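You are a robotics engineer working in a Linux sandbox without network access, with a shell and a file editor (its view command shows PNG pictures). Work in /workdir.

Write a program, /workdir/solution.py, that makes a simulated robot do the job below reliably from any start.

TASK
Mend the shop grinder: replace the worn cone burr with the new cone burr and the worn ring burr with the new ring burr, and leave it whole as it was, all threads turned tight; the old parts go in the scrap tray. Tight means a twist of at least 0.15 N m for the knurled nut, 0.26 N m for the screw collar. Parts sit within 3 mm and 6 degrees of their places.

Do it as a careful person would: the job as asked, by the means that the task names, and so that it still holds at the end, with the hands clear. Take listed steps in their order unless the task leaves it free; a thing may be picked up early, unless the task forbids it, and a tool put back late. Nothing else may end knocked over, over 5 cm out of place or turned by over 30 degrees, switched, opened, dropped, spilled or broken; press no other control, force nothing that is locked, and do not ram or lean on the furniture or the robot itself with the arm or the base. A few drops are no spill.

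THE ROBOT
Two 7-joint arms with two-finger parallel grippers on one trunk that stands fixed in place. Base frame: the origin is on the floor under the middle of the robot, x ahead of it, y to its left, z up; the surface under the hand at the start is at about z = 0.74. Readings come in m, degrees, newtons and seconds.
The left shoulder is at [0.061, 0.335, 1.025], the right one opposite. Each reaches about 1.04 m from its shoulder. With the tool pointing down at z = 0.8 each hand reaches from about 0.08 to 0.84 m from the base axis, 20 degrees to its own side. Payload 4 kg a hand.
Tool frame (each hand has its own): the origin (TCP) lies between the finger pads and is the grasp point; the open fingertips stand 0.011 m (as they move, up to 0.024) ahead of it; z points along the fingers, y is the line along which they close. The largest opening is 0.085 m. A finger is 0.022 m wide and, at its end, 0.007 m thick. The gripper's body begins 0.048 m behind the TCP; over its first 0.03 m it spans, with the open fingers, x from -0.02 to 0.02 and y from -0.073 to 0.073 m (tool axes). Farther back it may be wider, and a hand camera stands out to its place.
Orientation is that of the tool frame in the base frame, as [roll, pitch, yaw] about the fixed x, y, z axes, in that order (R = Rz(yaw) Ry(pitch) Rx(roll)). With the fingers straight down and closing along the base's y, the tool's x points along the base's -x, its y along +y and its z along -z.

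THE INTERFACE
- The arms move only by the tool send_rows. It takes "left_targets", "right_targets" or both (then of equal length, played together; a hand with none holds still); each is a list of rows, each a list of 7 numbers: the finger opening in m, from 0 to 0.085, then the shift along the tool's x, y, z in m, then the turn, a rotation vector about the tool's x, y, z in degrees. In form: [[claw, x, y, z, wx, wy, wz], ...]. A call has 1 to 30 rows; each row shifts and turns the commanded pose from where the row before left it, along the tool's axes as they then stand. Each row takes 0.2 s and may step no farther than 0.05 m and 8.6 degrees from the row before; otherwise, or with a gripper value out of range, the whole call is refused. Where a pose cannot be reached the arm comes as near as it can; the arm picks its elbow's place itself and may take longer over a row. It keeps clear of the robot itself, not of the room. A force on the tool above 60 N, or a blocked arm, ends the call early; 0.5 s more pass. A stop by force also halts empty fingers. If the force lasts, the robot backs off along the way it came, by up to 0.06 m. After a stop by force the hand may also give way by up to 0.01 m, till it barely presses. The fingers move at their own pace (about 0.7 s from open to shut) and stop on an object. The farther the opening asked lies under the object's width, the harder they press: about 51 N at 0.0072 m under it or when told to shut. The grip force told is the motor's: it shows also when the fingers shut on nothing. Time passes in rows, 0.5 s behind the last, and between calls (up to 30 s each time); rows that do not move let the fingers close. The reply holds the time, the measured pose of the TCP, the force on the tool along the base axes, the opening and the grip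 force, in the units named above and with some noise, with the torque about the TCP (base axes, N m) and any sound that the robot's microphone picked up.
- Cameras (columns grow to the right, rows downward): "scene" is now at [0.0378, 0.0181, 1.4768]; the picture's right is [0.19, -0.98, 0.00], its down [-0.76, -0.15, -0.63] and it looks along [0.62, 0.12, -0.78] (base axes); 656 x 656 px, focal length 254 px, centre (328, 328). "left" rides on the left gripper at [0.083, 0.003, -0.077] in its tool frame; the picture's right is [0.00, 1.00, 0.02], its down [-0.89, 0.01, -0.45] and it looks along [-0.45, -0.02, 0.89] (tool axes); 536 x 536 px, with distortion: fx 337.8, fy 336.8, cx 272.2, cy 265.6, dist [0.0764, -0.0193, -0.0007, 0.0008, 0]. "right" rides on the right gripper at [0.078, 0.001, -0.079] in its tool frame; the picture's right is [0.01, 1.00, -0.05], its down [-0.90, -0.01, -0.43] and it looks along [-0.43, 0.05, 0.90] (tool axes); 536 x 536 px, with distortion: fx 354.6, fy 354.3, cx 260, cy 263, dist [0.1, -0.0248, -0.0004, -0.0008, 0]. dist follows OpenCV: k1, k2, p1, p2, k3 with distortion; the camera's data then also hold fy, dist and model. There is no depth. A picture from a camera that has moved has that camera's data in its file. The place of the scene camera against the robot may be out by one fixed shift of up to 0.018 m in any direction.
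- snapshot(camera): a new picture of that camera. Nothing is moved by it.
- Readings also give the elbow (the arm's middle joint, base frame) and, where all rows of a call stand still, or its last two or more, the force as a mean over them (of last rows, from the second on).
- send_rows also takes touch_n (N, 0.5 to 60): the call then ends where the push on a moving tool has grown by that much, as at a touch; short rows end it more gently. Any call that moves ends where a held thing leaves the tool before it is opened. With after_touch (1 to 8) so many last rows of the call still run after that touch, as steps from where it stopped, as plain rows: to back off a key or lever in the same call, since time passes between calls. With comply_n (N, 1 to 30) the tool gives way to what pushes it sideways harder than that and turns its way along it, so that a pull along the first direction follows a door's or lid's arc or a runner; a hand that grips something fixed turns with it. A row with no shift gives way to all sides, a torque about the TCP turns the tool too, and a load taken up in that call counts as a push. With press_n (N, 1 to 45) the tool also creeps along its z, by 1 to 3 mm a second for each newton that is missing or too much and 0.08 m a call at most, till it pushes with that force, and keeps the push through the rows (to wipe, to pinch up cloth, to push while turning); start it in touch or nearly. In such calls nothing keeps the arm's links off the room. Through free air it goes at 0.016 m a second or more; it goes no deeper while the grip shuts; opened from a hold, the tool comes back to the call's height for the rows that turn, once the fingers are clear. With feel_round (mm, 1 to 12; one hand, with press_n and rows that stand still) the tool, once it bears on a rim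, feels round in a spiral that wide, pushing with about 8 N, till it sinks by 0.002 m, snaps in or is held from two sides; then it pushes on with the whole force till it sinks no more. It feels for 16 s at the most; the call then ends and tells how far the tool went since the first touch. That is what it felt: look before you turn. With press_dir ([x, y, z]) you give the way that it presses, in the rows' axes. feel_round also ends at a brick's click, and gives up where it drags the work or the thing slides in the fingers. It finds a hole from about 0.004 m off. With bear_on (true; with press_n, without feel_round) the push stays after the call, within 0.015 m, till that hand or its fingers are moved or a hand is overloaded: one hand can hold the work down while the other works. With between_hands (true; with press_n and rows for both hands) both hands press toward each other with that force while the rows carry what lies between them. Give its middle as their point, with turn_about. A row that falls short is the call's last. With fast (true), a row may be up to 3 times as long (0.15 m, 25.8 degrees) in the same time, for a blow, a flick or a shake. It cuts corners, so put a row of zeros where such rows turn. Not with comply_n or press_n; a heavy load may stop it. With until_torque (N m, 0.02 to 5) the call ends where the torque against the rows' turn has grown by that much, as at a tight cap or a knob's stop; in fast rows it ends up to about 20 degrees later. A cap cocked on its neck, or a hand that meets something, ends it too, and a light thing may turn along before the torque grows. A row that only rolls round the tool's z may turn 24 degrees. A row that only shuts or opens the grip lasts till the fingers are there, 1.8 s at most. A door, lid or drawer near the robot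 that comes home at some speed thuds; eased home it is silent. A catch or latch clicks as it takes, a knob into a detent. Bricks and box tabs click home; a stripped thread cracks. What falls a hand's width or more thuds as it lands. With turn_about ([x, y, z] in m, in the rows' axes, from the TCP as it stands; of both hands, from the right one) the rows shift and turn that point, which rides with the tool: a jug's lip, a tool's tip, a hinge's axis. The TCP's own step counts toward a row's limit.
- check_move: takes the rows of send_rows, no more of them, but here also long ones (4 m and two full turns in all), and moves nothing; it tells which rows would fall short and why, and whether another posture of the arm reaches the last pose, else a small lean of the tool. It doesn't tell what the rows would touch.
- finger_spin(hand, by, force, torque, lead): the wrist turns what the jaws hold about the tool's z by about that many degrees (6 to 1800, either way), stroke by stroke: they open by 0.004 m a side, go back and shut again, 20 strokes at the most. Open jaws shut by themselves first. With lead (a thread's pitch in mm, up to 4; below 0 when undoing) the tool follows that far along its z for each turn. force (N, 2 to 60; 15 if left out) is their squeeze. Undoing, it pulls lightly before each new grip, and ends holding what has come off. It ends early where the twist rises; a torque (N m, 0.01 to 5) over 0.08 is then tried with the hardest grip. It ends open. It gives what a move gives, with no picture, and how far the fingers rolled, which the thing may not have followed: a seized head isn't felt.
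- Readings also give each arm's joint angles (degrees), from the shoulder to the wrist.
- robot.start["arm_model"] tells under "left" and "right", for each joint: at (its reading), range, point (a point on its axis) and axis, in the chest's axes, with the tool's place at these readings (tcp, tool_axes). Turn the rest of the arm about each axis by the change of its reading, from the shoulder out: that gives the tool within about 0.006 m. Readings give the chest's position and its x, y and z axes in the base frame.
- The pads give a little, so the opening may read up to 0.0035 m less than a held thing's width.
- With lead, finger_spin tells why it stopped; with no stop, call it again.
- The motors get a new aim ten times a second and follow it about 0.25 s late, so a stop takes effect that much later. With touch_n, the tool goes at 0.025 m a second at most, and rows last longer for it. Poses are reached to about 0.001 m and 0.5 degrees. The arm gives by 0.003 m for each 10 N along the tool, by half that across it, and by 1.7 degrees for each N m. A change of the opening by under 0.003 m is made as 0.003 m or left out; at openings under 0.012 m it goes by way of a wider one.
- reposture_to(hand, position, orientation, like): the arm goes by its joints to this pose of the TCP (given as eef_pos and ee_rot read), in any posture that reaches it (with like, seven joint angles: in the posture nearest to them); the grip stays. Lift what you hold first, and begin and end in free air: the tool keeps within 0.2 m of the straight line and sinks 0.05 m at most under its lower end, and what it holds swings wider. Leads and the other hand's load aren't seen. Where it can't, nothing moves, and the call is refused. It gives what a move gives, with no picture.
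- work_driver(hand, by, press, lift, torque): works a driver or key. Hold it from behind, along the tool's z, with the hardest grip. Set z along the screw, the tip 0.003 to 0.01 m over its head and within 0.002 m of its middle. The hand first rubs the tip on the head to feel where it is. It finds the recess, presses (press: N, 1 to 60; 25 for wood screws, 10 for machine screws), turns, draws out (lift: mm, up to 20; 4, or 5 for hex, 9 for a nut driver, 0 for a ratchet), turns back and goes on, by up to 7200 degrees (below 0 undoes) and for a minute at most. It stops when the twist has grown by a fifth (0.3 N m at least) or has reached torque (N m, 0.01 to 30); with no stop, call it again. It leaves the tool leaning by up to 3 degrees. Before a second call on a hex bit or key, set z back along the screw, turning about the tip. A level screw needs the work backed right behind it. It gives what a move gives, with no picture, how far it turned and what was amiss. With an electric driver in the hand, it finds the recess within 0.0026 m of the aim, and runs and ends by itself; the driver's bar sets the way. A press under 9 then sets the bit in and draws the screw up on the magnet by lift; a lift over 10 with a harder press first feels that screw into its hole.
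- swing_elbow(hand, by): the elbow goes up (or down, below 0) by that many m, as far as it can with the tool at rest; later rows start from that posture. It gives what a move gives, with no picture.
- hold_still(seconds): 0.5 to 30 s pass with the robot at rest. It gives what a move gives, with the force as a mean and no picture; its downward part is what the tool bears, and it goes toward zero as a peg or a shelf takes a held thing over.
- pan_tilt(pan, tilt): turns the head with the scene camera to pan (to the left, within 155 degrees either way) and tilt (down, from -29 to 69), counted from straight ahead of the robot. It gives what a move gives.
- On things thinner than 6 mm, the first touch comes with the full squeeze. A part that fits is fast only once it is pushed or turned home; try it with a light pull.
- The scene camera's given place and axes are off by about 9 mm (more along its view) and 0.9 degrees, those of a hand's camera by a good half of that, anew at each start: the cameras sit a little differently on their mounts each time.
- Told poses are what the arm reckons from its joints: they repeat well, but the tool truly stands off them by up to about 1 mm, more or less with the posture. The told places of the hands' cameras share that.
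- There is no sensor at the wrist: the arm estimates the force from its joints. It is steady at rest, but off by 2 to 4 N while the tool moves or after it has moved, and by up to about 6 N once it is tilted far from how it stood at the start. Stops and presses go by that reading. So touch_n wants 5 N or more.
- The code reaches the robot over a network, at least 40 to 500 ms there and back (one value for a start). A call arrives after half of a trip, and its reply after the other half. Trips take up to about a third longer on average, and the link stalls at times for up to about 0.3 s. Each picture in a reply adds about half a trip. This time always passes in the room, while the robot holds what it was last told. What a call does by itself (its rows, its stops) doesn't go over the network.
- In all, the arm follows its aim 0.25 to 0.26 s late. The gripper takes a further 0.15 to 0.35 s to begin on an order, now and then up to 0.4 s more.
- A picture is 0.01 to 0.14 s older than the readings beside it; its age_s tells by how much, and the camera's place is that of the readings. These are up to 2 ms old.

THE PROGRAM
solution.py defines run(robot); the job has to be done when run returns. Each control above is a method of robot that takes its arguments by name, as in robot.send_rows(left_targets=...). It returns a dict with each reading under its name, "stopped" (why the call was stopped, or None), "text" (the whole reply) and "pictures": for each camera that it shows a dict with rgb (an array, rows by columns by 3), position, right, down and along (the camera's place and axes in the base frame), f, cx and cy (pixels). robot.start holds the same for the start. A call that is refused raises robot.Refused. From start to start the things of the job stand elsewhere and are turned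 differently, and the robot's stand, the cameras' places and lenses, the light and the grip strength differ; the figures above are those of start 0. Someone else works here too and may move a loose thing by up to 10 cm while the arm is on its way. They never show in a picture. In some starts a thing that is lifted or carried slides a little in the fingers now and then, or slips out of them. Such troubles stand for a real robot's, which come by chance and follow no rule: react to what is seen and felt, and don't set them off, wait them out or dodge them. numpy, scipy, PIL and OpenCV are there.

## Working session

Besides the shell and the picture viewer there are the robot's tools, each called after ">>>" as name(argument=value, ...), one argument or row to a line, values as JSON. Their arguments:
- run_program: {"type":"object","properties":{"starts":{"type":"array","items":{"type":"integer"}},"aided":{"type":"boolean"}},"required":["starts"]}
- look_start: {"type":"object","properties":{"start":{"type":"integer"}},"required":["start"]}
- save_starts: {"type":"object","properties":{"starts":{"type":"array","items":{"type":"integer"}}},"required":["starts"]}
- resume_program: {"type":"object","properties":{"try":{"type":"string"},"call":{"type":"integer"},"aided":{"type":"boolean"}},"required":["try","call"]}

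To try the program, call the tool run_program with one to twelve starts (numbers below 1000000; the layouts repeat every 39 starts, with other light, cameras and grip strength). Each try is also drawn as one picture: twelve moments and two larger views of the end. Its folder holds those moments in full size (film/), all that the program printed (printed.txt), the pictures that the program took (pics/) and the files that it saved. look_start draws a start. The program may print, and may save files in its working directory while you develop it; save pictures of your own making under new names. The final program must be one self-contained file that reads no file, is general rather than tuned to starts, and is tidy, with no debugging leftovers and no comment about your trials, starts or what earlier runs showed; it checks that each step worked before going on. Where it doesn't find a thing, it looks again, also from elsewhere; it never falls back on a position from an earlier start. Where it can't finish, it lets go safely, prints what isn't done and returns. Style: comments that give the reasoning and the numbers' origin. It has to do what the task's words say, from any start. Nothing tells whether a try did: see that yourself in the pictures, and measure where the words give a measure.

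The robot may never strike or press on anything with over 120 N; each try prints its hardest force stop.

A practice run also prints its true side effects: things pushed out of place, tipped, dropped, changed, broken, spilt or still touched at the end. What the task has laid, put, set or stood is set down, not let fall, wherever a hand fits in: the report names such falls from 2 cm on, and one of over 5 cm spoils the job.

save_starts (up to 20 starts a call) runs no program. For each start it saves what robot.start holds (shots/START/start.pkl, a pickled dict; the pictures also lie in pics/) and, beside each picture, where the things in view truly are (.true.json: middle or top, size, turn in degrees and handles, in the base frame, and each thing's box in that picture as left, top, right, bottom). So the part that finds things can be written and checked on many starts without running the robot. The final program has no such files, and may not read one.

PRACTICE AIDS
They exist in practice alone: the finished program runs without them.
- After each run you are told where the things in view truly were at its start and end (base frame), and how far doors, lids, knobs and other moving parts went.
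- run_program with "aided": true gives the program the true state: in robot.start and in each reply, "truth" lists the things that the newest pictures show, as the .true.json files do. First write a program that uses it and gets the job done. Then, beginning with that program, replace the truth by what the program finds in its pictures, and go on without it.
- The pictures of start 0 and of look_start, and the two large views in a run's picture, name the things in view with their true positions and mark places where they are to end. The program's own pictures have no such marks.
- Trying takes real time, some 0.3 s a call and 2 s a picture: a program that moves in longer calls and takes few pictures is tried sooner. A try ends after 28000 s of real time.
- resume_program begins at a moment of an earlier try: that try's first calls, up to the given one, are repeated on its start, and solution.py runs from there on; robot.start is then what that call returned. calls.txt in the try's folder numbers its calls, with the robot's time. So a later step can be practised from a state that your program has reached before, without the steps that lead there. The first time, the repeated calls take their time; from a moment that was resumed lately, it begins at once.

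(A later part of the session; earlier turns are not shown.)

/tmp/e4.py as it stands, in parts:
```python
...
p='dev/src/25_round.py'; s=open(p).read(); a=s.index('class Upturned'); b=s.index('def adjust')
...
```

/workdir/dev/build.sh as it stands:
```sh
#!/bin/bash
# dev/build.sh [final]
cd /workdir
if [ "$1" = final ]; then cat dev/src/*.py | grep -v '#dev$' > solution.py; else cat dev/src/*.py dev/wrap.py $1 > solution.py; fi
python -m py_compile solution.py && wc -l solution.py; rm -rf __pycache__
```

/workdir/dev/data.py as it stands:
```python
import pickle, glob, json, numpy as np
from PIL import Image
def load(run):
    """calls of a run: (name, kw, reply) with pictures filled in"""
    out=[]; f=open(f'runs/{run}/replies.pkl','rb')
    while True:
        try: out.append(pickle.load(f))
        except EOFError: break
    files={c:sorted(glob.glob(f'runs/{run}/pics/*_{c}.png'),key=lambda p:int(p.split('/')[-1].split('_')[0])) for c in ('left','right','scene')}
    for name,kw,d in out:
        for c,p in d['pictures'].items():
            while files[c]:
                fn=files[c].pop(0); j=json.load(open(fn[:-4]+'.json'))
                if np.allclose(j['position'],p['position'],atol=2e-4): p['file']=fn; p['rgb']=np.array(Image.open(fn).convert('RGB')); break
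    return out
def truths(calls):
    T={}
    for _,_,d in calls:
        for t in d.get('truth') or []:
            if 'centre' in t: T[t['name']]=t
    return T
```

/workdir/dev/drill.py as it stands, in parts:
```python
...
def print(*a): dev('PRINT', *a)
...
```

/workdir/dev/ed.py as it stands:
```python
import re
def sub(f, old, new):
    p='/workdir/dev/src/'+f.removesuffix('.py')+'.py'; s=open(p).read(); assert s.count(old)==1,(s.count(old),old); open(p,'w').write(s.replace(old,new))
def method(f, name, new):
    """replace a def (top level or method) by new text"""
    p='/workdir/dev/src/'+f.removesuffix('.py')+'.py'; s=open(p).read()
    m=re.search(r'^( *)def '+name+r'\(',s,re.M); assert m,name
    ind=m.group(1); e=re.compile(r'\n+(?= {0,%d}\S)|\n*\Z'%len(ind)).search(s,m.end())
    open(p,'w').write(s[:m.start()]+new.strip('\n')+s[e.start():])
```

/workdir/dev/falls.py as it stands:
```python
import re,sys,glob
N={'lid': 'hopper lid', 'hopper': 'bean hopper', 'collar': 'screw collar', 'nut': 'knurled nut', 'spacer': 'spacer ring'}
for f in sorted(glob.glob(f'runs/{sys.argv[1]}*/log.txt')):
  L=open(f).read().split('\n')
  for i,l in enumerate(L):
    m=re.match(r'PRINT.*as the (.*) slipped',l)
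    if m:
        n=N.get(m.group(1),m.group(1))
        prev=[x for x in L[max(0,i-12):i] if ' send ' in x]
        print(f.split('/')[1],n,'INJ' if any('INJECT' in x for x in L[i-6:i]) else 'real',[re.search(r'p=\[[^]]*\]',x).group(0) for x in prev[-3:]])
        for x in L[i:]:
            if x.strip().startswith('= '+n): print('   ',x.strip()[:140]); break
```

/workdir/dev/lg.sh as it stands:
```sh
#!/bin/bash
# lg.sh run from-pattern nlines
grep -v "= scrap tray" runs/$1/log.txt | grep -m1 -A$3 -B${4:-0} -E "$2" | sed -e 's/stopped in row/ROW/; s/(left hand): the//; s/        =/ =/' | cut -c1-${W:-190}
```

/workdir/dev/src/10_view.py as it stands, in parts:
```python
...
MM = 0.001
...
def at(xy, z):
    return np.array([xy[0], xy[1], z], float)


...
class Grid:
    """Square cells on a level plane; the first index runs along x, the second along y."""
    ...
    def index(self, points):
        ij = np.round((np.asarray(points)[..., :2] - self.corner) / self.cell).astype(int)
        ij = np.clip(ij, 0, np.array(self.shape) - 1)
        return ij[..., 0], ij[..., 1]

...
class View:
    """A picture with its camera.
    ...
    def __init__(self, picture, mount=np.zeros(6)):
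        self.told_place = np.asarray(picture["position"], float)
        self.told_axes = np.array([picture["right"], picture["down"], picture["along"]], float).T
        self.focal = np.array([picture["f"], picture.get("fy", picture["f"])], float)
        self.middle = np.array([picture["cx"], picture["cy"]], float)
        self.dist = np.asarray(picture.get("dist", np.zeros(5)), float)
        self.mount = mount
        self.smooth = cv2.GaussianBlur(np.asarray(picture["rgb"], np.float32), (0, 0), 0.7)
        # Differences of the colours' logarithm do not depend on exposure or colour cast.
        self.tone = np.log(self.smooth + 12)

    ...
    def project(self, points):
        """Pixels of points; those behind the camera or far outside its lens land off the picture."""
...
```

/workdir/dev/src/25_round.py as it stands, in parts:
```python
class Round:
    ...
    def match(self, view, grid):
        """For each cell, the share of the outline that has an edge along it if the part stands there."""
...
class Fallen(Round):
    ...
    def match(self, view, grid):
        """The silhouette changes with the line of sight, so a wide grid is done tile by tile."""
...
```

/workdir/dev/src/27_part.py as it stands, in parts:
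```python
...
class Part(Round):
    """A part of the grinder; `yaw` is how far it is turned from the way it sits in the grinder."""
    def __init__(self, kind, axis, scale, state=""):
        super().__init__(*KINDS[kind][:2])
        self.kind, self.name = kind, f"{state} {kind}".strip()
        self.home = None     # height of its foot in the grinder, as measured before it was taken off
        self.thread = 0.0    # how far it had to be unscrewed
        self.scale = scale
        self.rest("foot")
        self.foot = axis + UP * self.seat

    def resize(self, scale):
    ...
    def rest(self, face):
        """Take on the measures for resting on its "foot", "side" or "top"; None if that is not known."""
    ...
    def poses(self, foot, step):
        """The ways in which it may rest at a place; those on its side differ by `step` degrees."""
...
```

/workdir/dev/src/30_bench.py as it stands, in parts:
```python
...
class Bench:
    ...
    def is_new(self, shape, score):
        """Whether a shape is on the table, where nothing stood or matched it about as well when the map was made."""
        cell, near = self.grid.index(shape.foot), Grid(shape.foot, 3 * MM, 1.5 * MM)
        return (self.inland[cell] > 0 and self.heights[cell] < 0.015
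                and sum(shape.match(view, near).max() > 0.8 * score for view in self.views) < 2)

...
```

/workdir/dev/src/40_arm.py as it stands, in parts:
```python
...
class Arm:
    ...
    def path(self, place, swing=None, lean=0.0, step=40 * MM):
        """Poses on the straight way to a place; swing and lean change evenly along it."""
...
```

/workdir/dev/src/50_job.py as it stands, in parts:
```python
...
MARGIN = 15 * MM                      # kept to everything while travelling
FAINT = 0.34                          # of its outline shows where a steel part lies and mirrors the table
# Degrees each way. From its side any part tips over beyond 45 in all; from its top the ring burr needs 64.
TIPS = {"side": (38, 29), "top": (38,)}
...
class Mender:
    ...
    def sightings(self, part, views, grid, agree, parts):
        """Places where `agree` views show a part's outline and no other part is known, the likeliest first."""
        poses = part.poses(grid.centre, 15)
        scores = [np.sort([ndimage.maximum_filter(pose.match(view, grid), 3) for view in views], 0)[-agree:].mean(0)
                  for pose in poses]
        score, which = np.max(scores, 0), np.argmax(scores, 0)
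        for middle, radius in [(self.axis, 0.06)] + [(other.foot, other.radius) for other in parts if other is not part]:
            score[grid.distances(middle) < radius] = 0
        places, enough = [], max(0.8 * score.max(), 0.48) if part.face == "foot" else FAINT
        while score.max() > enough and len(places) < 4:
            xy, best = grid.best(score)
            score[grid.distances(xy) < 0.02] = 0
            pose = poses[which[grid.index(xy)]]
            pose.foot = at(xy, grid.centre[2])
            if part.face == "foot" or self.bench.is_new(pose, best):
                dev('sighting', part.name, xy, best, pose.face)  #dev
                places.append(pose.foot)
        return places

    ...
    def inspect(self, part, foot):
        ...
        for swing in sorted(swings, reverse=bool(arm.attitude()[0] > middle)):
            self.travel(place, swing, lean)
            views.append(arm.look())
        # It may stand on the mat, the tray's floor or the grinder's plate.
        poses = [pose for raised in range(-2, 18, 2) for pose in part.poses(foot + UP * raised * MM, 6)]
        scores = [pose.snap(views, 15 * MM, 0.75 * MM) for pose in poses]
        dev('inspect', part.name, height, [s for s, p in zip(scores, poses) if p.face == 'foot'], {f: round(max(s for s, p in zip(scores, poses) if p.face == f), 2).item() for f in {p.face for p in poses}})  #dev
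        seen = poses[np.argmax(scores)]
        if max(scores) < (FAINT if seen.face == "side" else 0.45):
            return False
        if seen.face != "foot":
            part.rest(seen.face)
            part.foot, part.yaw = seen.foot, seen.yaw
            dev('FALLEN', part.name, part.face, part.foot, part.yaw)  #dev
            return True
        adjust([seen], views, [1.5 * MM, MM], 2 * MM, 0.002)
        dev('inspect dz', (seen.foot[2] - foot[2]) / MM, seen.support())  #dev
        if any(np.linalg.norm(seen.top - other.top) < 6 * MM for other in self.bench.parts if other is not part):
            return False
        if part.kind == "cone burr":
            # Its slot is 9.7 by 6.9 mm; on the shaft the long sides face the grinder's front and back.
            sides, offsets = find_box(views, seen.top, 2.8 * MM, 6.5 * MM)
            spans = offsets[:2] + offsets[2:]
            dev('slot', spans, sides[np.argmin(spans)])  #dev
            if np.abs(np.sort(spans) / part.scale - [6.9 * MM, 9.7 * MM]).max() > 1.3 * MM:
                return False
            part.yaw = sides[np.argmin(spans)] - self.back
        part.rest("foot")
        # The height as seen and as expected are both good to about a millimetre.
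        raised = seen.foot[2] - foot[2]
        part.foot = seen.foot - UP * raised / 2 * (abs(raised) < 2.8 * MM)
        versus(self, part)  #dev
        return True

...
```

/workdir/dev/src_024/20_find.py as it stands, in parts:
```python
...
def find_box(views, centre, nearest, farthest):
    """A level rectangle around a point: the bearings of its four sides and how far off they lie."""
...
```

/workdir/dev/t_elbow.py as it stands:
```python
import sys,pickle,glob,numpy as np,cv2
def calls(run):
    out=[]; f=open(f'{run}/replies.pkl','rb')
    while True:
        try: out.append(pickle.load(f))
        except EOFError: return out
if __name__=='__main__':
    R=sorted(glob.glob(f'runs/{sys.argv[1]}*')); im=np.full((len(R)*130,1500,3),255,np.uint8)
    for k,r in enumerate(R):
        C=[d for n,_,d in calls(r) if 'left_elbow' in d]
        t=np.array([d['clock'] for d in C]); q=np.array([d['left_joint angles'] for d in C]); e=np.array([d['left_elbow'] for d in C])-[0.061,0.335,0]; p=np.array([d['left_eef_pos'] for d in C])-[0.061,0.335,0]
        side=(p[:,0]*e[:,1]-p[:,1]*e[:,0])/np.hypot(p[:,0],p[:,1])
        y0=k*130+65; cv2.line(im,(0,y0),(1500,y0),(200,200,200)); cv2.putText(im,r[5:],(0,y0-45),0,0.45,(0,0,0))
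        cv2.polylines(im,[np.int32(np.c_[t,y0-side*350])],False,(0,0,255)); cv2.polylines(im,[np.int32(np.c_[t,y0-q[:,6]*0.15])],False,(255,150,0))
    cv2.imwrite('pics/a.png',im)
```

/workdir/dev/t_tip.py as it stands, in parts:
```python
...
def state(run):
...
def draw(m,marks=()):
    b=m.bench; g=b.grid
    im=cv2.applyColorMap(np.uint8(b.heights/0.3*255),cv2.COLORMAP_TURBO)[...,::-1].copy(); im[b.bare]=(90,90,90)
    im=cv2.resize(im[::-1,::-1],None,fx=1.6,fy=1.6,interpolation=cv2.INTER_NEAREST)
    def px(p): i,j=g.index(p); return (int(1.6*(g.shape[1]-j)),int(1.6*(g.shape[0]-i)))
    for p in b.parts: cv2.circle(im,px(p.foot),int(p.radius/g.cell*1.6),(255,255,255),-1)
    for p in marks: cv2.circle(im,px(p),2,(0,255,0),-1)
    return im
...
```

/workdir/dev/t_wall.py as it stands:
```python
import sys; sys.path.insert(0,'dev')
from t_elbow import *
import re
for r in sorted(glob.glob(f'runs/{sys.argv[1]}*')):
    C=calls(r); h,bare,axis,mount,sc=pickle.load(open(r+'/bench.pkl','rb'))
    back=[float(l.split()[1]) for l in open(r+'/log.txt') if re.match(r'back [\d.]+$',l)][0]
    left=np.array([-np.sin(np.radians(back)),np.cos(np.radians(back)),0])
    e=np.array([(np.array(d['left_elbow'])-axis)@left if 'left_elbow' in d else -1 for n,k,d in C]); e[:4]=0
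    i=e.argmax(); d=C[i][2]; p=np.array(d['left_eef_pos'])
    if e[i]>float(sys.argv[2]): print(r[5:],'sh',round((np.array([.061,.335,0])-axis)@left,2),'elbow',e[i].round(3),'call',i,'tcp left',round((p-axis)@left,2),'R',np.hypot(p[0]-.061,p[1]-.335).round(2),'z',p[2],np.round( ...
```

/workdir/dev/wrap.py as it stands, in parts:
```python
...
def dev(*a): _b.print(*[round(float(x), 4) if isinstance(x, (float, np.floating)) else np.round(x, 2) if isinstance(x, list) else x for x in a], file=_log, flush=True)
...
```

```bash
cd /workdir && grep -n "^inspect\|^slot\|^sighting\|^PRINT\|^VS new cone" runs/028_start42/log.txt | cut -c1-170 | sed -n 1,24p; echo; python dev/falls.py 028; grep -n "^inspect\|^sighting\|^PRINT\|^VS nut\|^grip nut\|^pick nut\|^tip\|FALLEN\|= knurled\|^set nut" runs/028_start96/log.txt | cut -c1-170 | sed -n '/slipped/,$p' | head -50
```

```text
87:sighting new ring burr [0.3942 0.1402] 0.8541 foot
89:sighting new cone burr [ 0.4917 -0.1508] 0.8658 foot
90:VS new cone burr [ 0.4917 -0.1508  0.745 ] [-0.3  1.2  1. ]
152:inspect hopper 0.1551 [0.42 0.58 0.46 0.34 0.29 0.26 0.26 0.23 0.21 0.2 ] {'foot': 0.58}
153:inspect dz 0.8214 [0.61 0.46]
686:inspect new cone burr 0.25 [0.82 0.83 0.78 0.67 0.58 0.54 0.55 0.52 0.49 0.48] {'foot': 0.83}
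687:inspect dz -1.4405 [1.  0.9]
688:slot [0.0058 0.0093] 22.0
702:sighting new cone burr [ 0.4917 -0.1553] 0.8736 foot
712:inspect new cone burr 0.25 [0.84 0.83 0.75 0.66 0.59 0.55 0.52 0.52 0.49 0.48] {'foot': 0.84}
713:inspect dz -1.8956 [1.   0.85]
714:slot [0.0058 0.0092] 23.5
728:sighting new cone burr [ 0.4917 -0.1553] 0.8771 foot
738:inspect new cone burr 0.25 [0.83 0.82 0.74 0.65 0.58 0.54 0.51 0.51 0.48 0.49] {'foot': 0.83}
739:inspect dz -2.184 [1.   0.74]
740:slot [0.0058 0.0094] 24.0
754:sighting new cone burr [ 0.4932 -0.1553] 0.8684 foot
764:inspect new cone burr 0.25 [0.84 0.84 0.77 0.69 0.59 0.55 0.52 0.49 0.47 0.46] {'foot': 0.84}
765:inspect dz -1.6407 [1.   0.99]
766:slot [0.0058 0.0091] 22.5
782:sighting new cone burr [ 0.4917 -0.1553] 0.8791 foot
792:inspect new cone burr 0.25 [0.84 0.84 0.75 0.67 0.59 0.54 0.52 0.51 0.5  0.48] {'foot': 0.84}
793:inspect dz -1.9319 [1. 1.]
794:slot [0.0058 0.0091] 23.0

028_start57 screw collar real ['p=[0.7088 0.2685 0.7832]', 'p=[0.7089 0.2687 0.7836]', 'p=[0.71 0.2693 0.8064]']
    = screw collar [0.715, 0.266, 0.757] yaw -48.0 tilt 0 [0.731, 0.783]
028_start96 knurled nut real ['p=[0.5843 0.1989 0.9352]', 'p=[0.5845 0.1995 0.9597]', 'p=[0.5313 0.1212 0.9603]']
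    = knurled nut [0.588, -0.153, 0.741] yaw 28.0 tilt 90 [0.727, 0.756]
028_start96 knurled nut real ['p=[0.4911 0.2603 0.765]', 'p=[0.4879 0.2596 0.7658]', 'p=[0.4909 0.2597 0.7843]']
028_start96 knurled nut real ['p=[0.4912 0.259 0.7642]', 'p=[0.488 0.259 0.7658]', 'p=[0.4906 0.2585 0.7825]']
028_start96 knurled nut real ['p=[0.4918 0.2596 0.7677]', 'p=[0.4858 0.2606 0.7667]', 'p=[0.4911 0.2594 0.7839]']
553:PRINT Beginning this step anew, as the nut slipped out of the fingers.
555:        = knurled nut [0.588, -0.153, 0.741] yaw 28.0 tilt 90 [0.727, 0.756]
572:inspect nut 0.17 [0.09 0.11 0.1  0.09 0.09 0.09 0.09 0.09 0.1  0.1 ] {'foot': 0.11, 'side': 0.18}
588:sighting nut [0.4908 0.2412] 0.3543 side
602:inspect nut 0.17 [0.14 0.16 0.15 0.14 0.15 0.16 0.15 0.14 0.13 0.13] {'foot': 0.16, 'side': 0.28}
632:sighting nut [0.5238 0.2487] 0.3742 side
633:sighting nut [0.4968 0.2322] 0.3472 side
647:inspect nut 0.17 [0.13 0.14 0.14 0.16 0.15 0.16 0.16 0.12 0.13 0.13] {'foot': 0.16, 'side': 0.22}
662:inspect nut 0.17 [0.12 0.12 0.14 0.13 0.14 0.13 0.13 0.12 0.12 0.12] {'foot': 0.14, 'side': 0.27}
677:sighting nut [0.5463 0.2847] 0.3841 side
678:sighting nut [ 0.3828 -0.1953] 0.363 side
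679:sighting nut [0.6348 0.1662] 0.3417 side
693:inspect nut 0.17 [0.14 0.13 0.13 0.13 0.12 0.13 0.11 0.1  0.11 0.11] {'foot': 0.14, 'side': 0.26}
711:inspect nut 0.13 [0.15 0.15 0.14 0.12 0.12 0.11 0.1  0.09 0.09 0.09] {'foot': 0.15, 'side': 0.29}
728:inspect nut 0.17 [0.13 0.14 0.15 0.14 0.14 0.14 0.14 0.15 0.15 0.14] {'foot': 0.15, 'side': 0.23}
729:PRINT Beginning this step anew, as the nut is not to be found.
750:inspect nut 0.17 [0.1  0.1  0.1  0.1  0.1  0.09 0.1  0.11 0.12 0.11] {'foot': 0.12, 'side': 0.18}
766:sighting nut [0.4908 0.2427] 0.3748 side
767:sighting nut [0.5493 0.2502] 0.3486 side
781:inspect nut 0.17 [0.16 0.17 0.16 0.15 0.14 0.14 0.13 0.14 0.14 0.12] {'foot': 0.17, 'side': 0.38}
782:FALLEN nut side [0.4953 0.2577 0.7332] 0
783:pick nut 190.0966 15.0 -0.018
806:inspect nut 0.17 [0.2  0.18 0.19 0.19 0.18 0.18 0.16 0.18 0.18 0.16] {'foot': 0.2, 'side': 0.39}
807:FALLEN nut side [0.4953 0.2577 0.7332] 0
808:pick nut 190.0966 15.0 -0.018
831:inspect nut 0.17 [0.19 0.18 0.17 0.17 0.17 0.15 0.15 0.14 0.14 0.13] {'foot': 0.19, 'side': 0.37}
832:FALLEN nut side [0.496  0.2592 0.7372] 90
833:pick nut 279.8879 15.0 0.0056
843:grip nut 2.9
845:PRINT Beginning this step anew, as the nut slipped out of the fingers.
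862:inspect nut 0.17 [0.2  0.2  0.18 0.17 0.17 0.17 0.16 0.14 0.15 0.16] {'foot': 0.2, 'side': 0.36}
863:FALLEN nut side [0.4963 0.2588 0.7372] 90
864:pick nut 279.9334 15.0 0.0056
874:grip nut 3.3
876:PRINT Beginning this step anew, as the nut slipped out of the fingers.
893:inspect nut 0.17 [0.19 0.19 0.18 0.18 0.18 0.17 0.16 0.15 0.14 0.14] {'foot': 0.19, 'side': 0.37}
894:FALLEN nut side [0.4962 0.2572 0.7352] 0
895:pick nut 190.1422 0.0 -0.0223
916:inspect nut 0.17 [0.2  0.18 0.17 0.16 0.16 0.16 0.15 0.16 0.15 0.15] {'foot': 0.2, 'side': 0.35}
917:FALLEN nut side [0.4962 0.2587 0.7372] 84
918:pick nut 93.9507 15.0 0.0026
928:grip nut 5.0
932:grip nut -1.5
934:PRINT Beginning this step anew, as the nut slipped out of the fingers.
935:PRINT Stopped, as the nut gave trouble 5 times. Not done: take off the nut, take off the spacer, take off the worn cone burr, fit the new cone burr, fit the spacer, f
```

```bash
cd /workdir && grep -h "^sighting" runs/027_start3[256]/log.txt | grep -v foot | awk '{n=($2=="new")?$3:$2; printf "%s:%s%.2f ", n, substr($NF,1,1), $(NF-1)}'; echo; sed -n 632,680p runs/028_start96/log.txt | grep -n "snapshot\|^travel" | tail -6 | cut -c1-100; sed -n 728,735p runs/028_start96/log.txt | cut -c1-100;  grep "= white bush" runs/028_start96/log.txt; python - <<'E'
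import sys; sys.path.insert(0,'dev')
from t_tip import *
C=load('028_start96'); m,parts=state('runs/028_start96')
h,bare,axis,mount,sc=pickle.load(open('runs/028_start96/bench.pkl','rb'))
ims=[]; P=np.array([.588,-.153,.741]); nut=Part('nut',axis,sc); nut.rest(None)
for i,(n,k,d) in enumerate(C):
    if n=='snapshot' and 'left' in d['pictures'] and i>320 and d['left_eef_pos'][2]>1.05:
        v=View(d['pictures']['left'],mount); u=v.project(P).astype(int)
        if (u>30).all() and (u<505).all():
            s=max((p.match(v,Grid(at(P,axis[2]),4*MM,1.5*MM)).max(),p.yaw) for p in nut.poses(at(P,axis[2]),15))
            print(i,u,np.round(s,2)); ims.append(cv2.resize(d['pictures']['left']['rgb'][u[1]-30:u[1]+30,u[0]-30:u[0]+30],None,fx=4,fy=4,interpolation=cv2.INTER_CUBIC)); last=d['pictures']['left']['rgb']
top=np.hstack(ims[:4]); top=np.pad(top,((0,0),(0,960-top.shape[1]),(0,0)))
m2,p2=state('runs/028_start42'); b=draw(m2)
bot=np.hstack([last,np.pad(b,((0,536-b.shape[0]),(0,424-b.shape[1]),(0,0)))])
Image.fromarray(np.vstack([top,bot])).save('/tmp/a.png')
E
```

```text
nut:s0.71 nut:s0.38 cone:s0.54 cone:t0.35 cone:t0.90 cone:s0.43 ring:t0.75 ring:s0.40 ring:s0.36 ring:s0.35 spacer:s0.59 spacer:s0.39 spacer:s0.38 spacer:s0.37 nut:s0.65 nut:s0.38 nut:s0.35 cone:s0.40 cone:s0.35 cone:s0.34 cone:t0.85 ring:s0.35 ring:s0.34 ring:s0.34 ring:t0.77 ring:s0.35 ring:s0.34 spacer:s0.61 spacer:s0.39 spacer:s0.38 spacer:s0.37 collar:s0.59 collar:s0.46 nut:s0.69 nut:s0.43 nut:s0.37 nut:s0.35 cone:s0.45 cone:t0.35 cone:t0.90 cone:t0.34 ring:s0.51 ring:s0.37 ring:s0.37 ring:s0.37 ring:t0.79 ring:s0.40 ring:s0.38 ring:s0.37 spacer:s0.65 spacer:s0.43 spacer:s0.42 spacer:s0.39 collar:s0.60 
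36:  407 snapshot {'camera': 'left'}
37:travel [ 0.6475 -0.0588  1.1156] 180 20 level 0.384
41:  411 snapshot {'camera': 'left'}
42:travel [0.6556 0.2677 1.1156] 180 20 level 0.384
45:  414 snapshot {'camera': 'left'}
49:travel [0.5463 0.2847 0.9012] 45.0 0.0 level 0.384
inspect nut 0.17 [0.13 0.14 0.15 0.14 0.14 0.14 0.14 0.15 0.15 0.14] {'foot': 0.15, 'side': 0.23}
PRINT Beginning this step anew, as the nut is not to be found.
  451 send n=1 c=85.0  t=789.2 p=[0.6356 0.1649 0.9014] r=[-179.9 0.1 -76.4] w=0.0853 g=0.0 F=[-1.4 
  452 send n=9 c=85.0  t=791.5 p=[0.6348 0.1651 0.9413] r=[-179.9 0.1 -76.3] w=0.0853 g=0.0 F=[0.6 -
carry nut 2 elbow -0.131
travel [0.4905 0.1208 1.16  ] 180 0.0 level 0.429
  453 send n=8 c=85.0  t=793.7 p=[0.635 0.1658 1.1594] r=[-175.0 -2.8 -76.4] w=0.0853 g=0.1 F=[0.4 2
  454 send n=7 c=85.0  t=795.6 p=[0.4906 0.1195 1.1602] r=[179.9 -0.1 -26.6] w=0.0853 g=0.1 F=[1.8 2
        = white bush [0.589, -0.165, 0.744] yaw -85.0 tilt 0 [0.731, 0.757]
        = white bush [0.593, -0.18, 0.744] yaw -95.0 tilt 0 [0.731, 0.757]Traceback (most recent call last):
  File "<stdin>", line 7, in <module>
KeyError: 'left_eef_pos'
```

View /tmp/a.png

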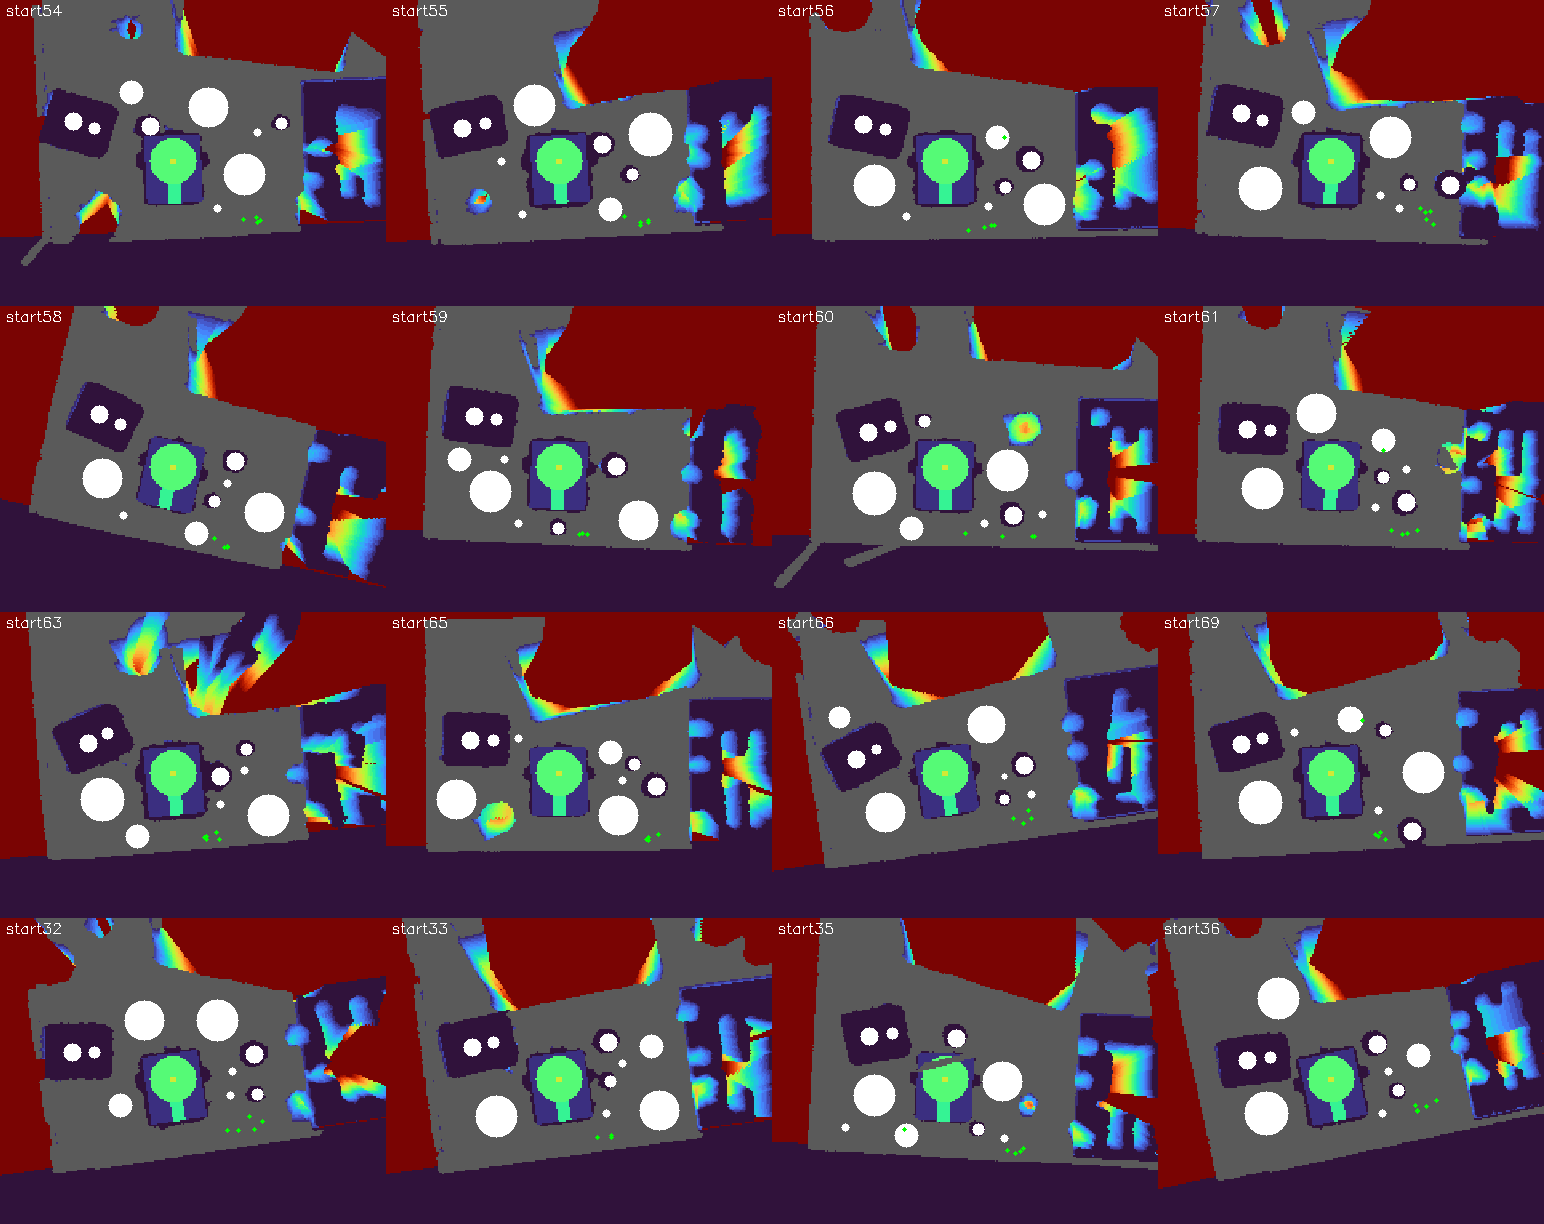

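```bash
cd /workdir && python - <<'E'
import sys; sys.path.insert(0,'dev')
from t_tip import *
C=load('028_start96'); m,parts=state('runs/028_start96')
h,bare,axis,mount,sc=pickle.load(open('runs/028_start96/bench.pkl','rb'))
ims=[]; P=np.array([.588,-.153,.741]); nut=Part('nut',axis,sc); nut.rest(None)
for i,(n,k,d) in enumerate(C):
    if n=='snapshot' and 'left' in d['pictures'] and i>320 and d['pictures']['left']['position'][2]>1.1:
        v=View(d['pictures']['left'],mount); u=v.project(P).astype(int)
        if (u>30).all() and (u<505).all():
            s=max((p.match(v,Grid(at(P,axis[2]),4*MM,1.5*MM)).max(),p.yaw) for p in nut.poses(at(P,axis[2]),15))
            print(i,u,np.round(s,2),end='; '); ims.append(cv2.resize(d['pictures']['left']['rgb'][u[1]-30:u[1]+30,u[0]-30:u[0]+30],None,fx=4,fy=4,interpolation=cv2.INTER_CUBIC)); last=d['pictures']['left']['rgb']
top=np.hstack(ims[:4]); top=np.pad(top,((0,0),(0,960-top.shape[1]),(0,0)))
m2,p2=state('runs/028_start42'); b=draw(m2)
bot=np.hstack([last,np.pad(b,((0,536-b.shape[0]),(0,424-b.shape[1]),(0,0)))])
Image.fromarray(np.vstack([top,bot])).save('/tmp/b.png'); print(h[m.bench.grid.index(P)])
E
```

```text
349 [416  94] [  0.73 120.  ]; 367 [468  49] [  0.78 120.  ]; 371 [443 152] [  0.7 120. ]; 379 [347  84] [  0.69 120.  ]; 411 [373 232] [ 0.61 15.  ]; 477 [415  94] [  0.75 120.  ]; 0.07
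```

View /tmp/b.png

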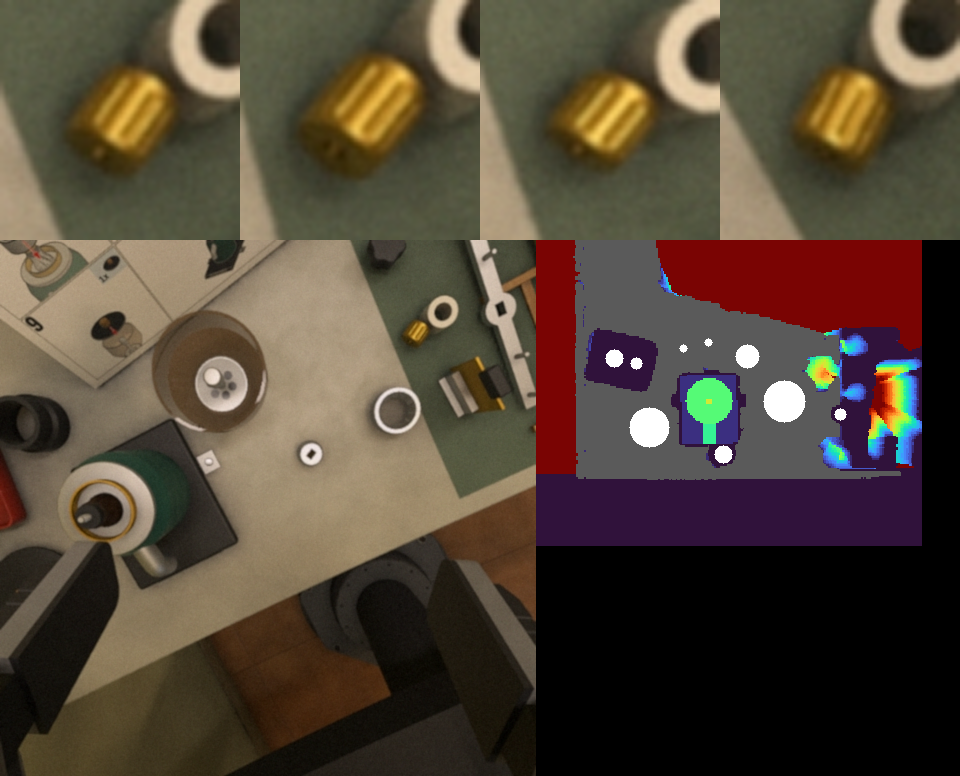

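```bash
cd /workdir && python - <<'E'
import glob,re,pickle,numpy as np,collections
R=collections.defaultdict(list)
for f in sorted(glob.glob('runs/02[2-8]*/log.txt')):
    try: sc=pickle.load(open(f[:-7]+'bench.pkl','rb'))[4]
    except Exception: continue
    h=None
    for l in open(f):
        m=re.match(r'inspect [a-z ]*cone burr ([\d.]+)',l)
        if m: h=round(float(m.group(1)),2)
        m=re.match(r'slot \[(.*?)\]',l)
        if m: s=np.sort(np.array(m.group(1).split(),float))/sc*1000; R[h].append((s.mean(),s[1]-s[0]))
for h in sorted(R,key=lambda x:x or 0): a=np.array(R[h]); print(h,len(a),'mean',a[:,0].min().round(1),a[:,0].max().round(1),'diff',a[:,1].min().round(1),a[:,1].max().round(1))
E
python dev/sum.py 028; python dev/t_wall.py 028 0.22
```

```text
0.09 47 mean 7.4 8.3 diff 2.5 3.0
0.1 6 mean 7.7 8.0 diff 2.6 2.9
0.11 2 mean 7.7 7.7 diff 2.8 2.9
0.13 3 mean 7.3 7.7 diff 2.9 3.0
0.15 2 mean 7.7 7.9 diff 2.5 3.0
0.21 1 mean 7.7 7.7 diff 3.0 3.0
0.25 9 mean 7.1 7.3 diff 3.1 3.4
0.29 5 mean 7.1 7.3 diff 2.9 3.1
028_start41 elbow -0.06 0.02 x2 ncon-0.2 spa-0.1 nut-0.5 nrin-0.1 col-0.3 hop-0.2 lid-0.1
028_start42 elbow -0.04 0.01 x1 
028_start46 elbow -0.05 -0.01 x1 ncon+0.8 spa+0.9 nut+0.3 nrin+1.2 col-0.1 hop+0.1 lid+0.2
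028_start47 elbow -0.05 0.01 x1 ncon-0.5 spa-0.4 nut+0.1 nrin+2.8 col+1.2 hop+0.5 lid-1.6
028_start51 elbow -0.06 0.01 x1 ncon-0.7 spa-0.6 nut-0.3 nrin-0.2 col-0.4 hop-0.6 lid-1.0
028_start57 elbow -0.08 0.02 x3 ncon+0.4 spa+0.5 nut+0.9 nrin+0.9 col+1.1 hop+0.7 lid+0.5
028_start71 elbow -0.05 0.03 x2 ncon-0.1 spa-0.4 nut-0.3 nrin+0.4 col+0.1 hop-0.2 lid+0.3
028_start72 elbow -0.05 0.00 x1 ncon+0.4 spa+0.2 nut+0.6 nrin-0.2 col+0.3 hop+0.5 lid+0.4
028_start74 elbow -0.03 0.02 x2 ncon+0.1 spa-0.3 nut-0.0 nrin-0.1 col-0.3 hop-0.5 lid+0.1
028_start75 elbow -0.08 0.02 x4 ncon-0.2 spa-0.0 nut+0.4 nrin+0.1 col-0.3 hop-0.4 lid+0.0
028_start76 elbow -0.03 0.01 x1 ncon+0.2 spa-0.0 nut+0.3 nrin-0.0 col+0.1 hop-0.2 lid+0.4
028_start96 elbow -0.13 -0.00 x2 
grip lid -0.3/-0.2/-0.1/0/0.4; hop -1.1/-1/-0.45/0.2/0.7; col -0.6/-0.5/0/0.61/0.7; wrin -0.5/-0.47/0.25/0.49/0.5; nut -1.5/-0.9/-0.8/0.1/5; spa -1.2/-1.2/-0.4/0.3/0.7; wcon -0.4/-0.4/0.3/0.4/0.5; ncon -0.4/-0.4/-0.1/0.4/0.5; nrin -0.9/-0.7/-0.2/0.2/0.3
set lid -3.2/-2.2/-0.48/0.13/0.76; hop -2.4/-0.45/0.14/0.69/1.5; col -2.6/-0.86/0.087/0.82/1; wrin -3.8/-1.9/-0.6/0.4/1.1; nut -3.4/-1.4/-0.2/0.56/0.82; spa -3.7/-1.5/-0.38/0.28/0.65; wcon -2.7/-1.1/-0.039/1/1.4; ncon 0.36/0.36/0.36/0.36/0.36; nrin 0.45/0.45/0.45/0.45/0.45
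top lid -0.8/-0.49/0.073/0.2/0.56; col -0.7/-0.5/0/1/1.1; wrin -1.6/-0.75/0.21/0.57/0.67; nut -2.2/-0.76/0/0.19/0.5; spa -1.6/-0.3/0/0.61/0.74; wcon -0.89/-0.21/0.69/1.1/1.1; ncon -0.2/-0.2/0.05/0.3/0.3; nrin -0.2/-0.11/-0.1/0.21/0.3
pick lid 12/12/13/56/61; hop 16/27/58/61/81; col 12/12/13/30/32; wrin 2/2/6/10/10; nut -22/-3.6/7.5/27/30; spa 4.6/5.9/6.6/23/30; wcon 6/6/9.9/10/10; ncon 5.6/21/26/31/32; nrin 0/4.7/26/34/35
inspect hop 0.54/0.58/0.62/0.67/0.74; dz -4.1/-1.9/0.12/1/2.1; ncon 0.18/0.31/0.82/0.87/0.88; spa 0.59/0.69/0.74/0.8/0.81; nut 0.18/0.22/0.38/0.81/0.83; nrin 0.07/0.71/0.8/0.88/0.89; col 0.71/0.72/0.75/0.79/0.81; lid 0.05/0.58/0.76/0.86/0.91
lined  0.052/0.13/0.26/0.59/0.76
028_start47 sh 0.16 elbow 0.223 call 728 tcp left 0.26 R 0.55 z 0.8357 [-22.  44.  -3.  81.   3.  55.  59.]
028_start51 sh 0.15 elbow 0.226 call 511 tcp left 0.24 R 0.58 z 0.8357 [-8. 48. -8. 73.  7. 59. 71.]
```

```bash
cd /workdir && cat > /tmp/e1.py <<'E'
import sys; sys.path.insert(0,'dev')
from ed import *
sub('50_job','''FAINT = 0.34                          # of its outline shows where a steel part lies and mirrors the table
''','')
sub('27_part','''        self.thread = 0.0    # how far it had to be unscrewed
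''','''        self.thread = 0.0    # how far it had to be unscrewed
        # The least share of its outline that shows on its side; the burrs mirror the table.
        self.faint = 0.34 if "burr" in kind else 0.46
''')
sub('50_job','if part.face == "foot" else FAINT','if part.face == "foot" else part.faint')
sub('50_job','(FAINT if seen.face','(part.faint if seen.face')
sub('50_job','''            # Its slot is 9.7 by 6.9 mm; on the shaft the long sides face the grinder's front and back.
            sides, offsets = find_box(views, seen.top, 2.8 * MM, 6.5 * MM)
            spans = offsets[:2] + offsets[2:]
            dev('slot', spans, sides[np.argmin(spans)])  #dev
            if np.abs(np.sort(spans) / part.scale - [6.9 * MM, 9.7 * MM]).max() > 1.3 * MM:
''','''            # Its slot shows as 9.1 by 6.3 mm; on the shaft the long sides face the grinder's front and back.
            sides, offsets = find_box(views, seen.top, 2.6 * MM, 6.5 * MM)
            spans = (offsets[:2] + offsets[2:]) / part.scale / MM
            dev('slot', spans, sides[np.argmin(spans)])  #dev
            if abs(spans.mean() - 7.7) > 1.4 or abs(np.ptp(spans) - 2.8) > 1.2:
''')
sub('30_bench','''        """Whether a shape is on the table, where nothing stood or matched it about as well when the map was made."""
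        cell, near = self.grid.index(shape.foot), Grid(shape.foot, 3 * MM, 1.5 * MM)
        return (self.inland[cell] > 0 and self.heights[cell] < 0.015
''','''        """Whether a shape is on the table, where nothing matched it about as well when the map was made.

        Among other things a faint match comes about by chance, so there only a clear one counts.
        """
        cell, near = self.grid.index(shape.foot), Grid(shape.foot, 3 * MM, 1.5 * MM)
        return (self.inland[cell] > 0 and (self.heights[cell] < 0.01 or score > 0.5)
''')
E
python /tmp/e1.py && dev/build.sh; grep -n "slipped" -B4 runs/028_start96/log.txt | head -5 | cut -c1-60; grep -n "^inspect lid\|^inspect new ring\|^inspect new cone" runs/028*/log.txt | grep -v start42 | awk '{print $1,$2,$3,$4,$5,$(NF-1),$NF}' | awk '$NF+0<0.5' | cut -c1-100
```

```text
1623 solution.py
549-        = knurled nut [0.584, 0.2, 0.94] yaw -172.0 tilt
550-travel [0.4999 0.0776 0.8601] 135.0 0.0 level 0.228
551-  325 send n=24 c=13.9  t=601.6 p=[0.5313 0.1212 0.9603]
552-        = knurled nut [0.581, -0.134, 0.748] yaw -56.0 t
553:PRINT Beginning this step anew, as the nut slipped out o
runs/028_start72/log.txt:976:inspect new ring burr 0.09 {'foot': 0.07}
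runs/028_start76/log.txt:1455:inspect lid 0.0966 [0.04 0.05 {'foot': 0.05}
```

```bash
cd /workdir && cat > dev/replay.sh <<'E'
#!/bin/bash
# dev/replay.sh 028_start96 327 : build that replays the recorded replies up to that call, then goes live (for resume_program)
cd /workdir
cat > /tmp/replay.py <<EOF


import sys as _sys, os as _os
_sys.path.insert(0, '/workdir/dev'); _cwd = _os.getcwd(); _os.chdir('/workdir')
from data import load as _load
_C = _load('$1')[:$2 + 1]; _os.chdir(_cwd)
class _Replay:
    def __init__(s, r): s.r = r; s.start = _C[0][2]; s.Refused = r.Refused; s.n = 0
    def __getattr__(s, name):
        def call(**kw):
            s.n += 1
            if s.n < len(_C):
                assert _C[s.n][0] == name, (s.n, name)
                return _C[s.n][2]
            return getattr(s.r, name)(**kw)
        return call
_run2 = run
def run(robot): _run2(_Replay(robot))
EOF
dev/build.sh /tmp/replay.py
E
chmod +x dev/replay.sh; dev/replay.sh 028_start96 327; sed -n 324,329p runs/028_start96/calls.txt | cut -c1-150
```

```text
1641 solution.py
324 598.0 s send_rows
325 601.6 s send_rows
326 602.8 s send_rows
327 604.9 s send_rows
328 608.3 s send_rows
329 610.4 s send_rows
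```

>>> resume_program(
  try="028_start96",
  call=327,
  aided=true,
)

```text
start 96: the program ran to its end; ended at 1137 s after 342 calls; force stops 0; side effects: none; picture: runs/029_start96/film.png
truly, at the start (base frame, m): new cone burr middle [0.531, 0.007, 0.744], turned 113.0 degrees; new ring burr middle [0.526, -0.098, 0.743], turned -51.0 degrees; bean hopper middle [0.584, 0.2, 0.945], turned -92.0 degrees; hopper lid middle [0.584, 0.2, 1.002], turned -92.0 degrees; screw collar middle [0.584, 0.2, 0.882], turned -92.0 degrees; scrap tray top [0.697, 0.408, 0.735], turned -103.0 degrees; outlet gate middle [0.508, -0.175, 0.773], turned -87.0 degrees; slotted block middle [0.508, -0.175, 0.742], turned -87.0 degrees; white bush middle [0.589, -0.165, 0.744], turned -85.0 degrees
truly, at the end (base frame, m): new cone burr middle [0.531, 0.007, 0.744], turned 113.0 degrees; new ring burr middle [0.526, -0.098, 0.743], turned -51.0 degrees; spacer ring middle [0.584, 0.2, 0.885], turned -92.0 degrees; bean hopper middle [0.648, 0.059, 0.778], turned 112.0 degrees; finger guard middle [0.647, 0.059, 0.777], turned 112.0 degrees; hopper lid middle [0.545, 0.386, 0.748], turned -72.0 degrees; knurled nut middle [0.588, -0.153, 0.741], turned 28.0 degrees; screw collar middle [0.713, 0.269, 0.757], turned -53.0 degrees; worn cone burr middle [0.584, 0.2, 0.868], turned -92.0 degrees; worn ring burr middle [0.703, 0.428, 0.747], turned -40.0 degrees; scrap tray top [0.697, 0.408, 0.735], turned -103.0 degrees; leaflet middle [0.841, -0.026, 0.874], turned -85.0 degrees
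Beginning this step anew, as the nut slipped out of the fingers.
Beginning this step anew, as the nut is not to be found.
Beginning this step anew, as the nut is not to be found.
Beginning this step anew, as the nut is not to be found.
Beginning this step anew, as the nut could not be picked up.
Stopped, as the nut gave trouble 5 times. Not done: take off the nut, take off the spacer, take off the worn cone burr, fit the new cone burr, fit the spacer, fit the nut, fit the new ring burr, fit the collar, fit the hopper, fit the lid.
```

```bash
cd /workdir && grep -n "^inspect\|^sighting\|^PRINT\|^VS nut\|^grip nut\|^pick nut\|^tip\|FALLEN\|= knurled\|^set nut" runs/029_start96/log.txt | sed -e 's/\[0\.[0-9 .]\{30,\}\]//' | cut -c1-130 | sed -n '/slipped/,$p' | head -22; W=170 dev/lg.sh 029_start96 FALLEN 12 | sed -e 's/ T=\[[^]]*\]//'
```

```text
553:PRINT Beginning this step anew, as the nut slipped out of the fingers.
555:        = knurled nut [0.588, -0.153, 0.741] yaw 28.0 tilt 90 [0.727, 0.756]
572:inspect nut 0.17  {'foot': 0.12, 'side': 0.2}
630:PRINT Beginning this step anew, as the nut is not to be found.
647:inspect nut 0.17  {'foot': 0.11, 'side': 0.18}
705:PRINT Beginning this step anew, as the nut is not to be found.
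726:inspect nut 0.17  {'foot': 0.12, 'side': 0.19}
784:PRINT Beginning this step anew, as the nut is not to be found.
801:inspect nut 0.17  {'foot': 0.12, 'side': 0.18}
831:sighting nut [0.5793 0.1167] 0.7843 side
847:inspect nut 0.17  {'foot': 0.23, 'side': 0.48}
848:FALLEN nut side [0.5793 0.1182 0.7292] 90
849:pick nut 112.7025 0.0 -0.0157
872:inspect nut 0.17  {'foot': 0.24, 'side': 0.51}
873:FALLEN nut side [0.5793 0.1182 0.7292] 84
874:pick nut 106.7025 0.0 -0.0163
898:inspect nut 0.17  {'foot': 0.25, 'side': 0.49}
899:FALLEN nut side [0.5793 0.1182 0.7292] 90
900:pick nut 112.7025 0.0 -0.0157
924:inspect nut 0.17  {'foot': 0.25, 'side': 0.49}
925:FALLEN nut side [0.5793 0.1182 0.7292] 84
926:pick nut 106.7025 0.0 -0.0163
FALLEN nut side [0.5793 0.1182 0.7292] 90
pick nut 112.7025 0.0 -0.0157
travel [0.5793 0.1182 0.8123] 112.7025 0.0 level 0.17
  547 send n=9 c=36.6  t=920.8 p=[0.5801 0.1182 0.9014] r=[179.9 0.0 -89.9] w=0.0367 g=0.2 F=[1.2 2.3 1.0] q3=-14.5  
  548 send n=18 c=36.6 {'touch_n': 6} t=925.2 p=[0.5802 0.118 0.8118] r=[179.9 0.0 -89.9] w=0.0367 g=0.1 F=[-0.7 0.6 2.5] q3=-13.4  
  549 send n=8 c=36.6 {'touch_n': 6} t=926.5 p=[0.5805 0.1186 0.8019] r=[-180.0 0.0 -89.9] w=0.0367 g=0.1 F=[0.1 0.5 1.8] q3=-13.2 ROW 4  force on the 
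  550 send n=1 c=36.6  t=927.3 p=[0.5806 0.1184 0.8016] r=[-179.7 -0.2 -89.8] w=0.0367 g=0.6 F=[-0.4 1.5 4.7] q3=-13.2  
  551 send n=1 c=36.6  t=928.1 p=[0.5816 0.1187 0.8036] r=[179.9 0.0 -89.9] w=0.0367 g=0.0 F=[-0.1 0.8 0.1] q3=-13.3  
  552 send n=5 c=36.6  t=929.6 p=[0.5816 0.119 0.8487] r=[180.0 0.0 -89.9] w=0.0367 g=0.0 F=[1.0 1.5 -0.9] q3=-14.2  
travel [0.5793 0.1182 0.9012] 45.0 0.0 level 0.17
  553 send n=2 c=85.0  t=931.1 p=[0.5817 0.1186 0.9015] r=[-179.9 -0.1 -89.9] w=0.0853 g=0.0 F=[-1.0 0.8 -0.3] q3=-15.0  
  554 send n=9 c=85.0  t=933.5 p=[0.5803 0.1187 0.9009] r=[-179.9 0.2 -157.8] w=0.0853 g=0.0 F=[-0.8 2.0 0.5] q3=-31.8  
  555 send n=1 c=85.0  t=934.2 p=[0.5803 0.1186 0.901] r=[-179.9 0.3 -157.6] w=0.0853 g=0.1 F=[-0.8 1.9 0.5] q3=-31.7  
```

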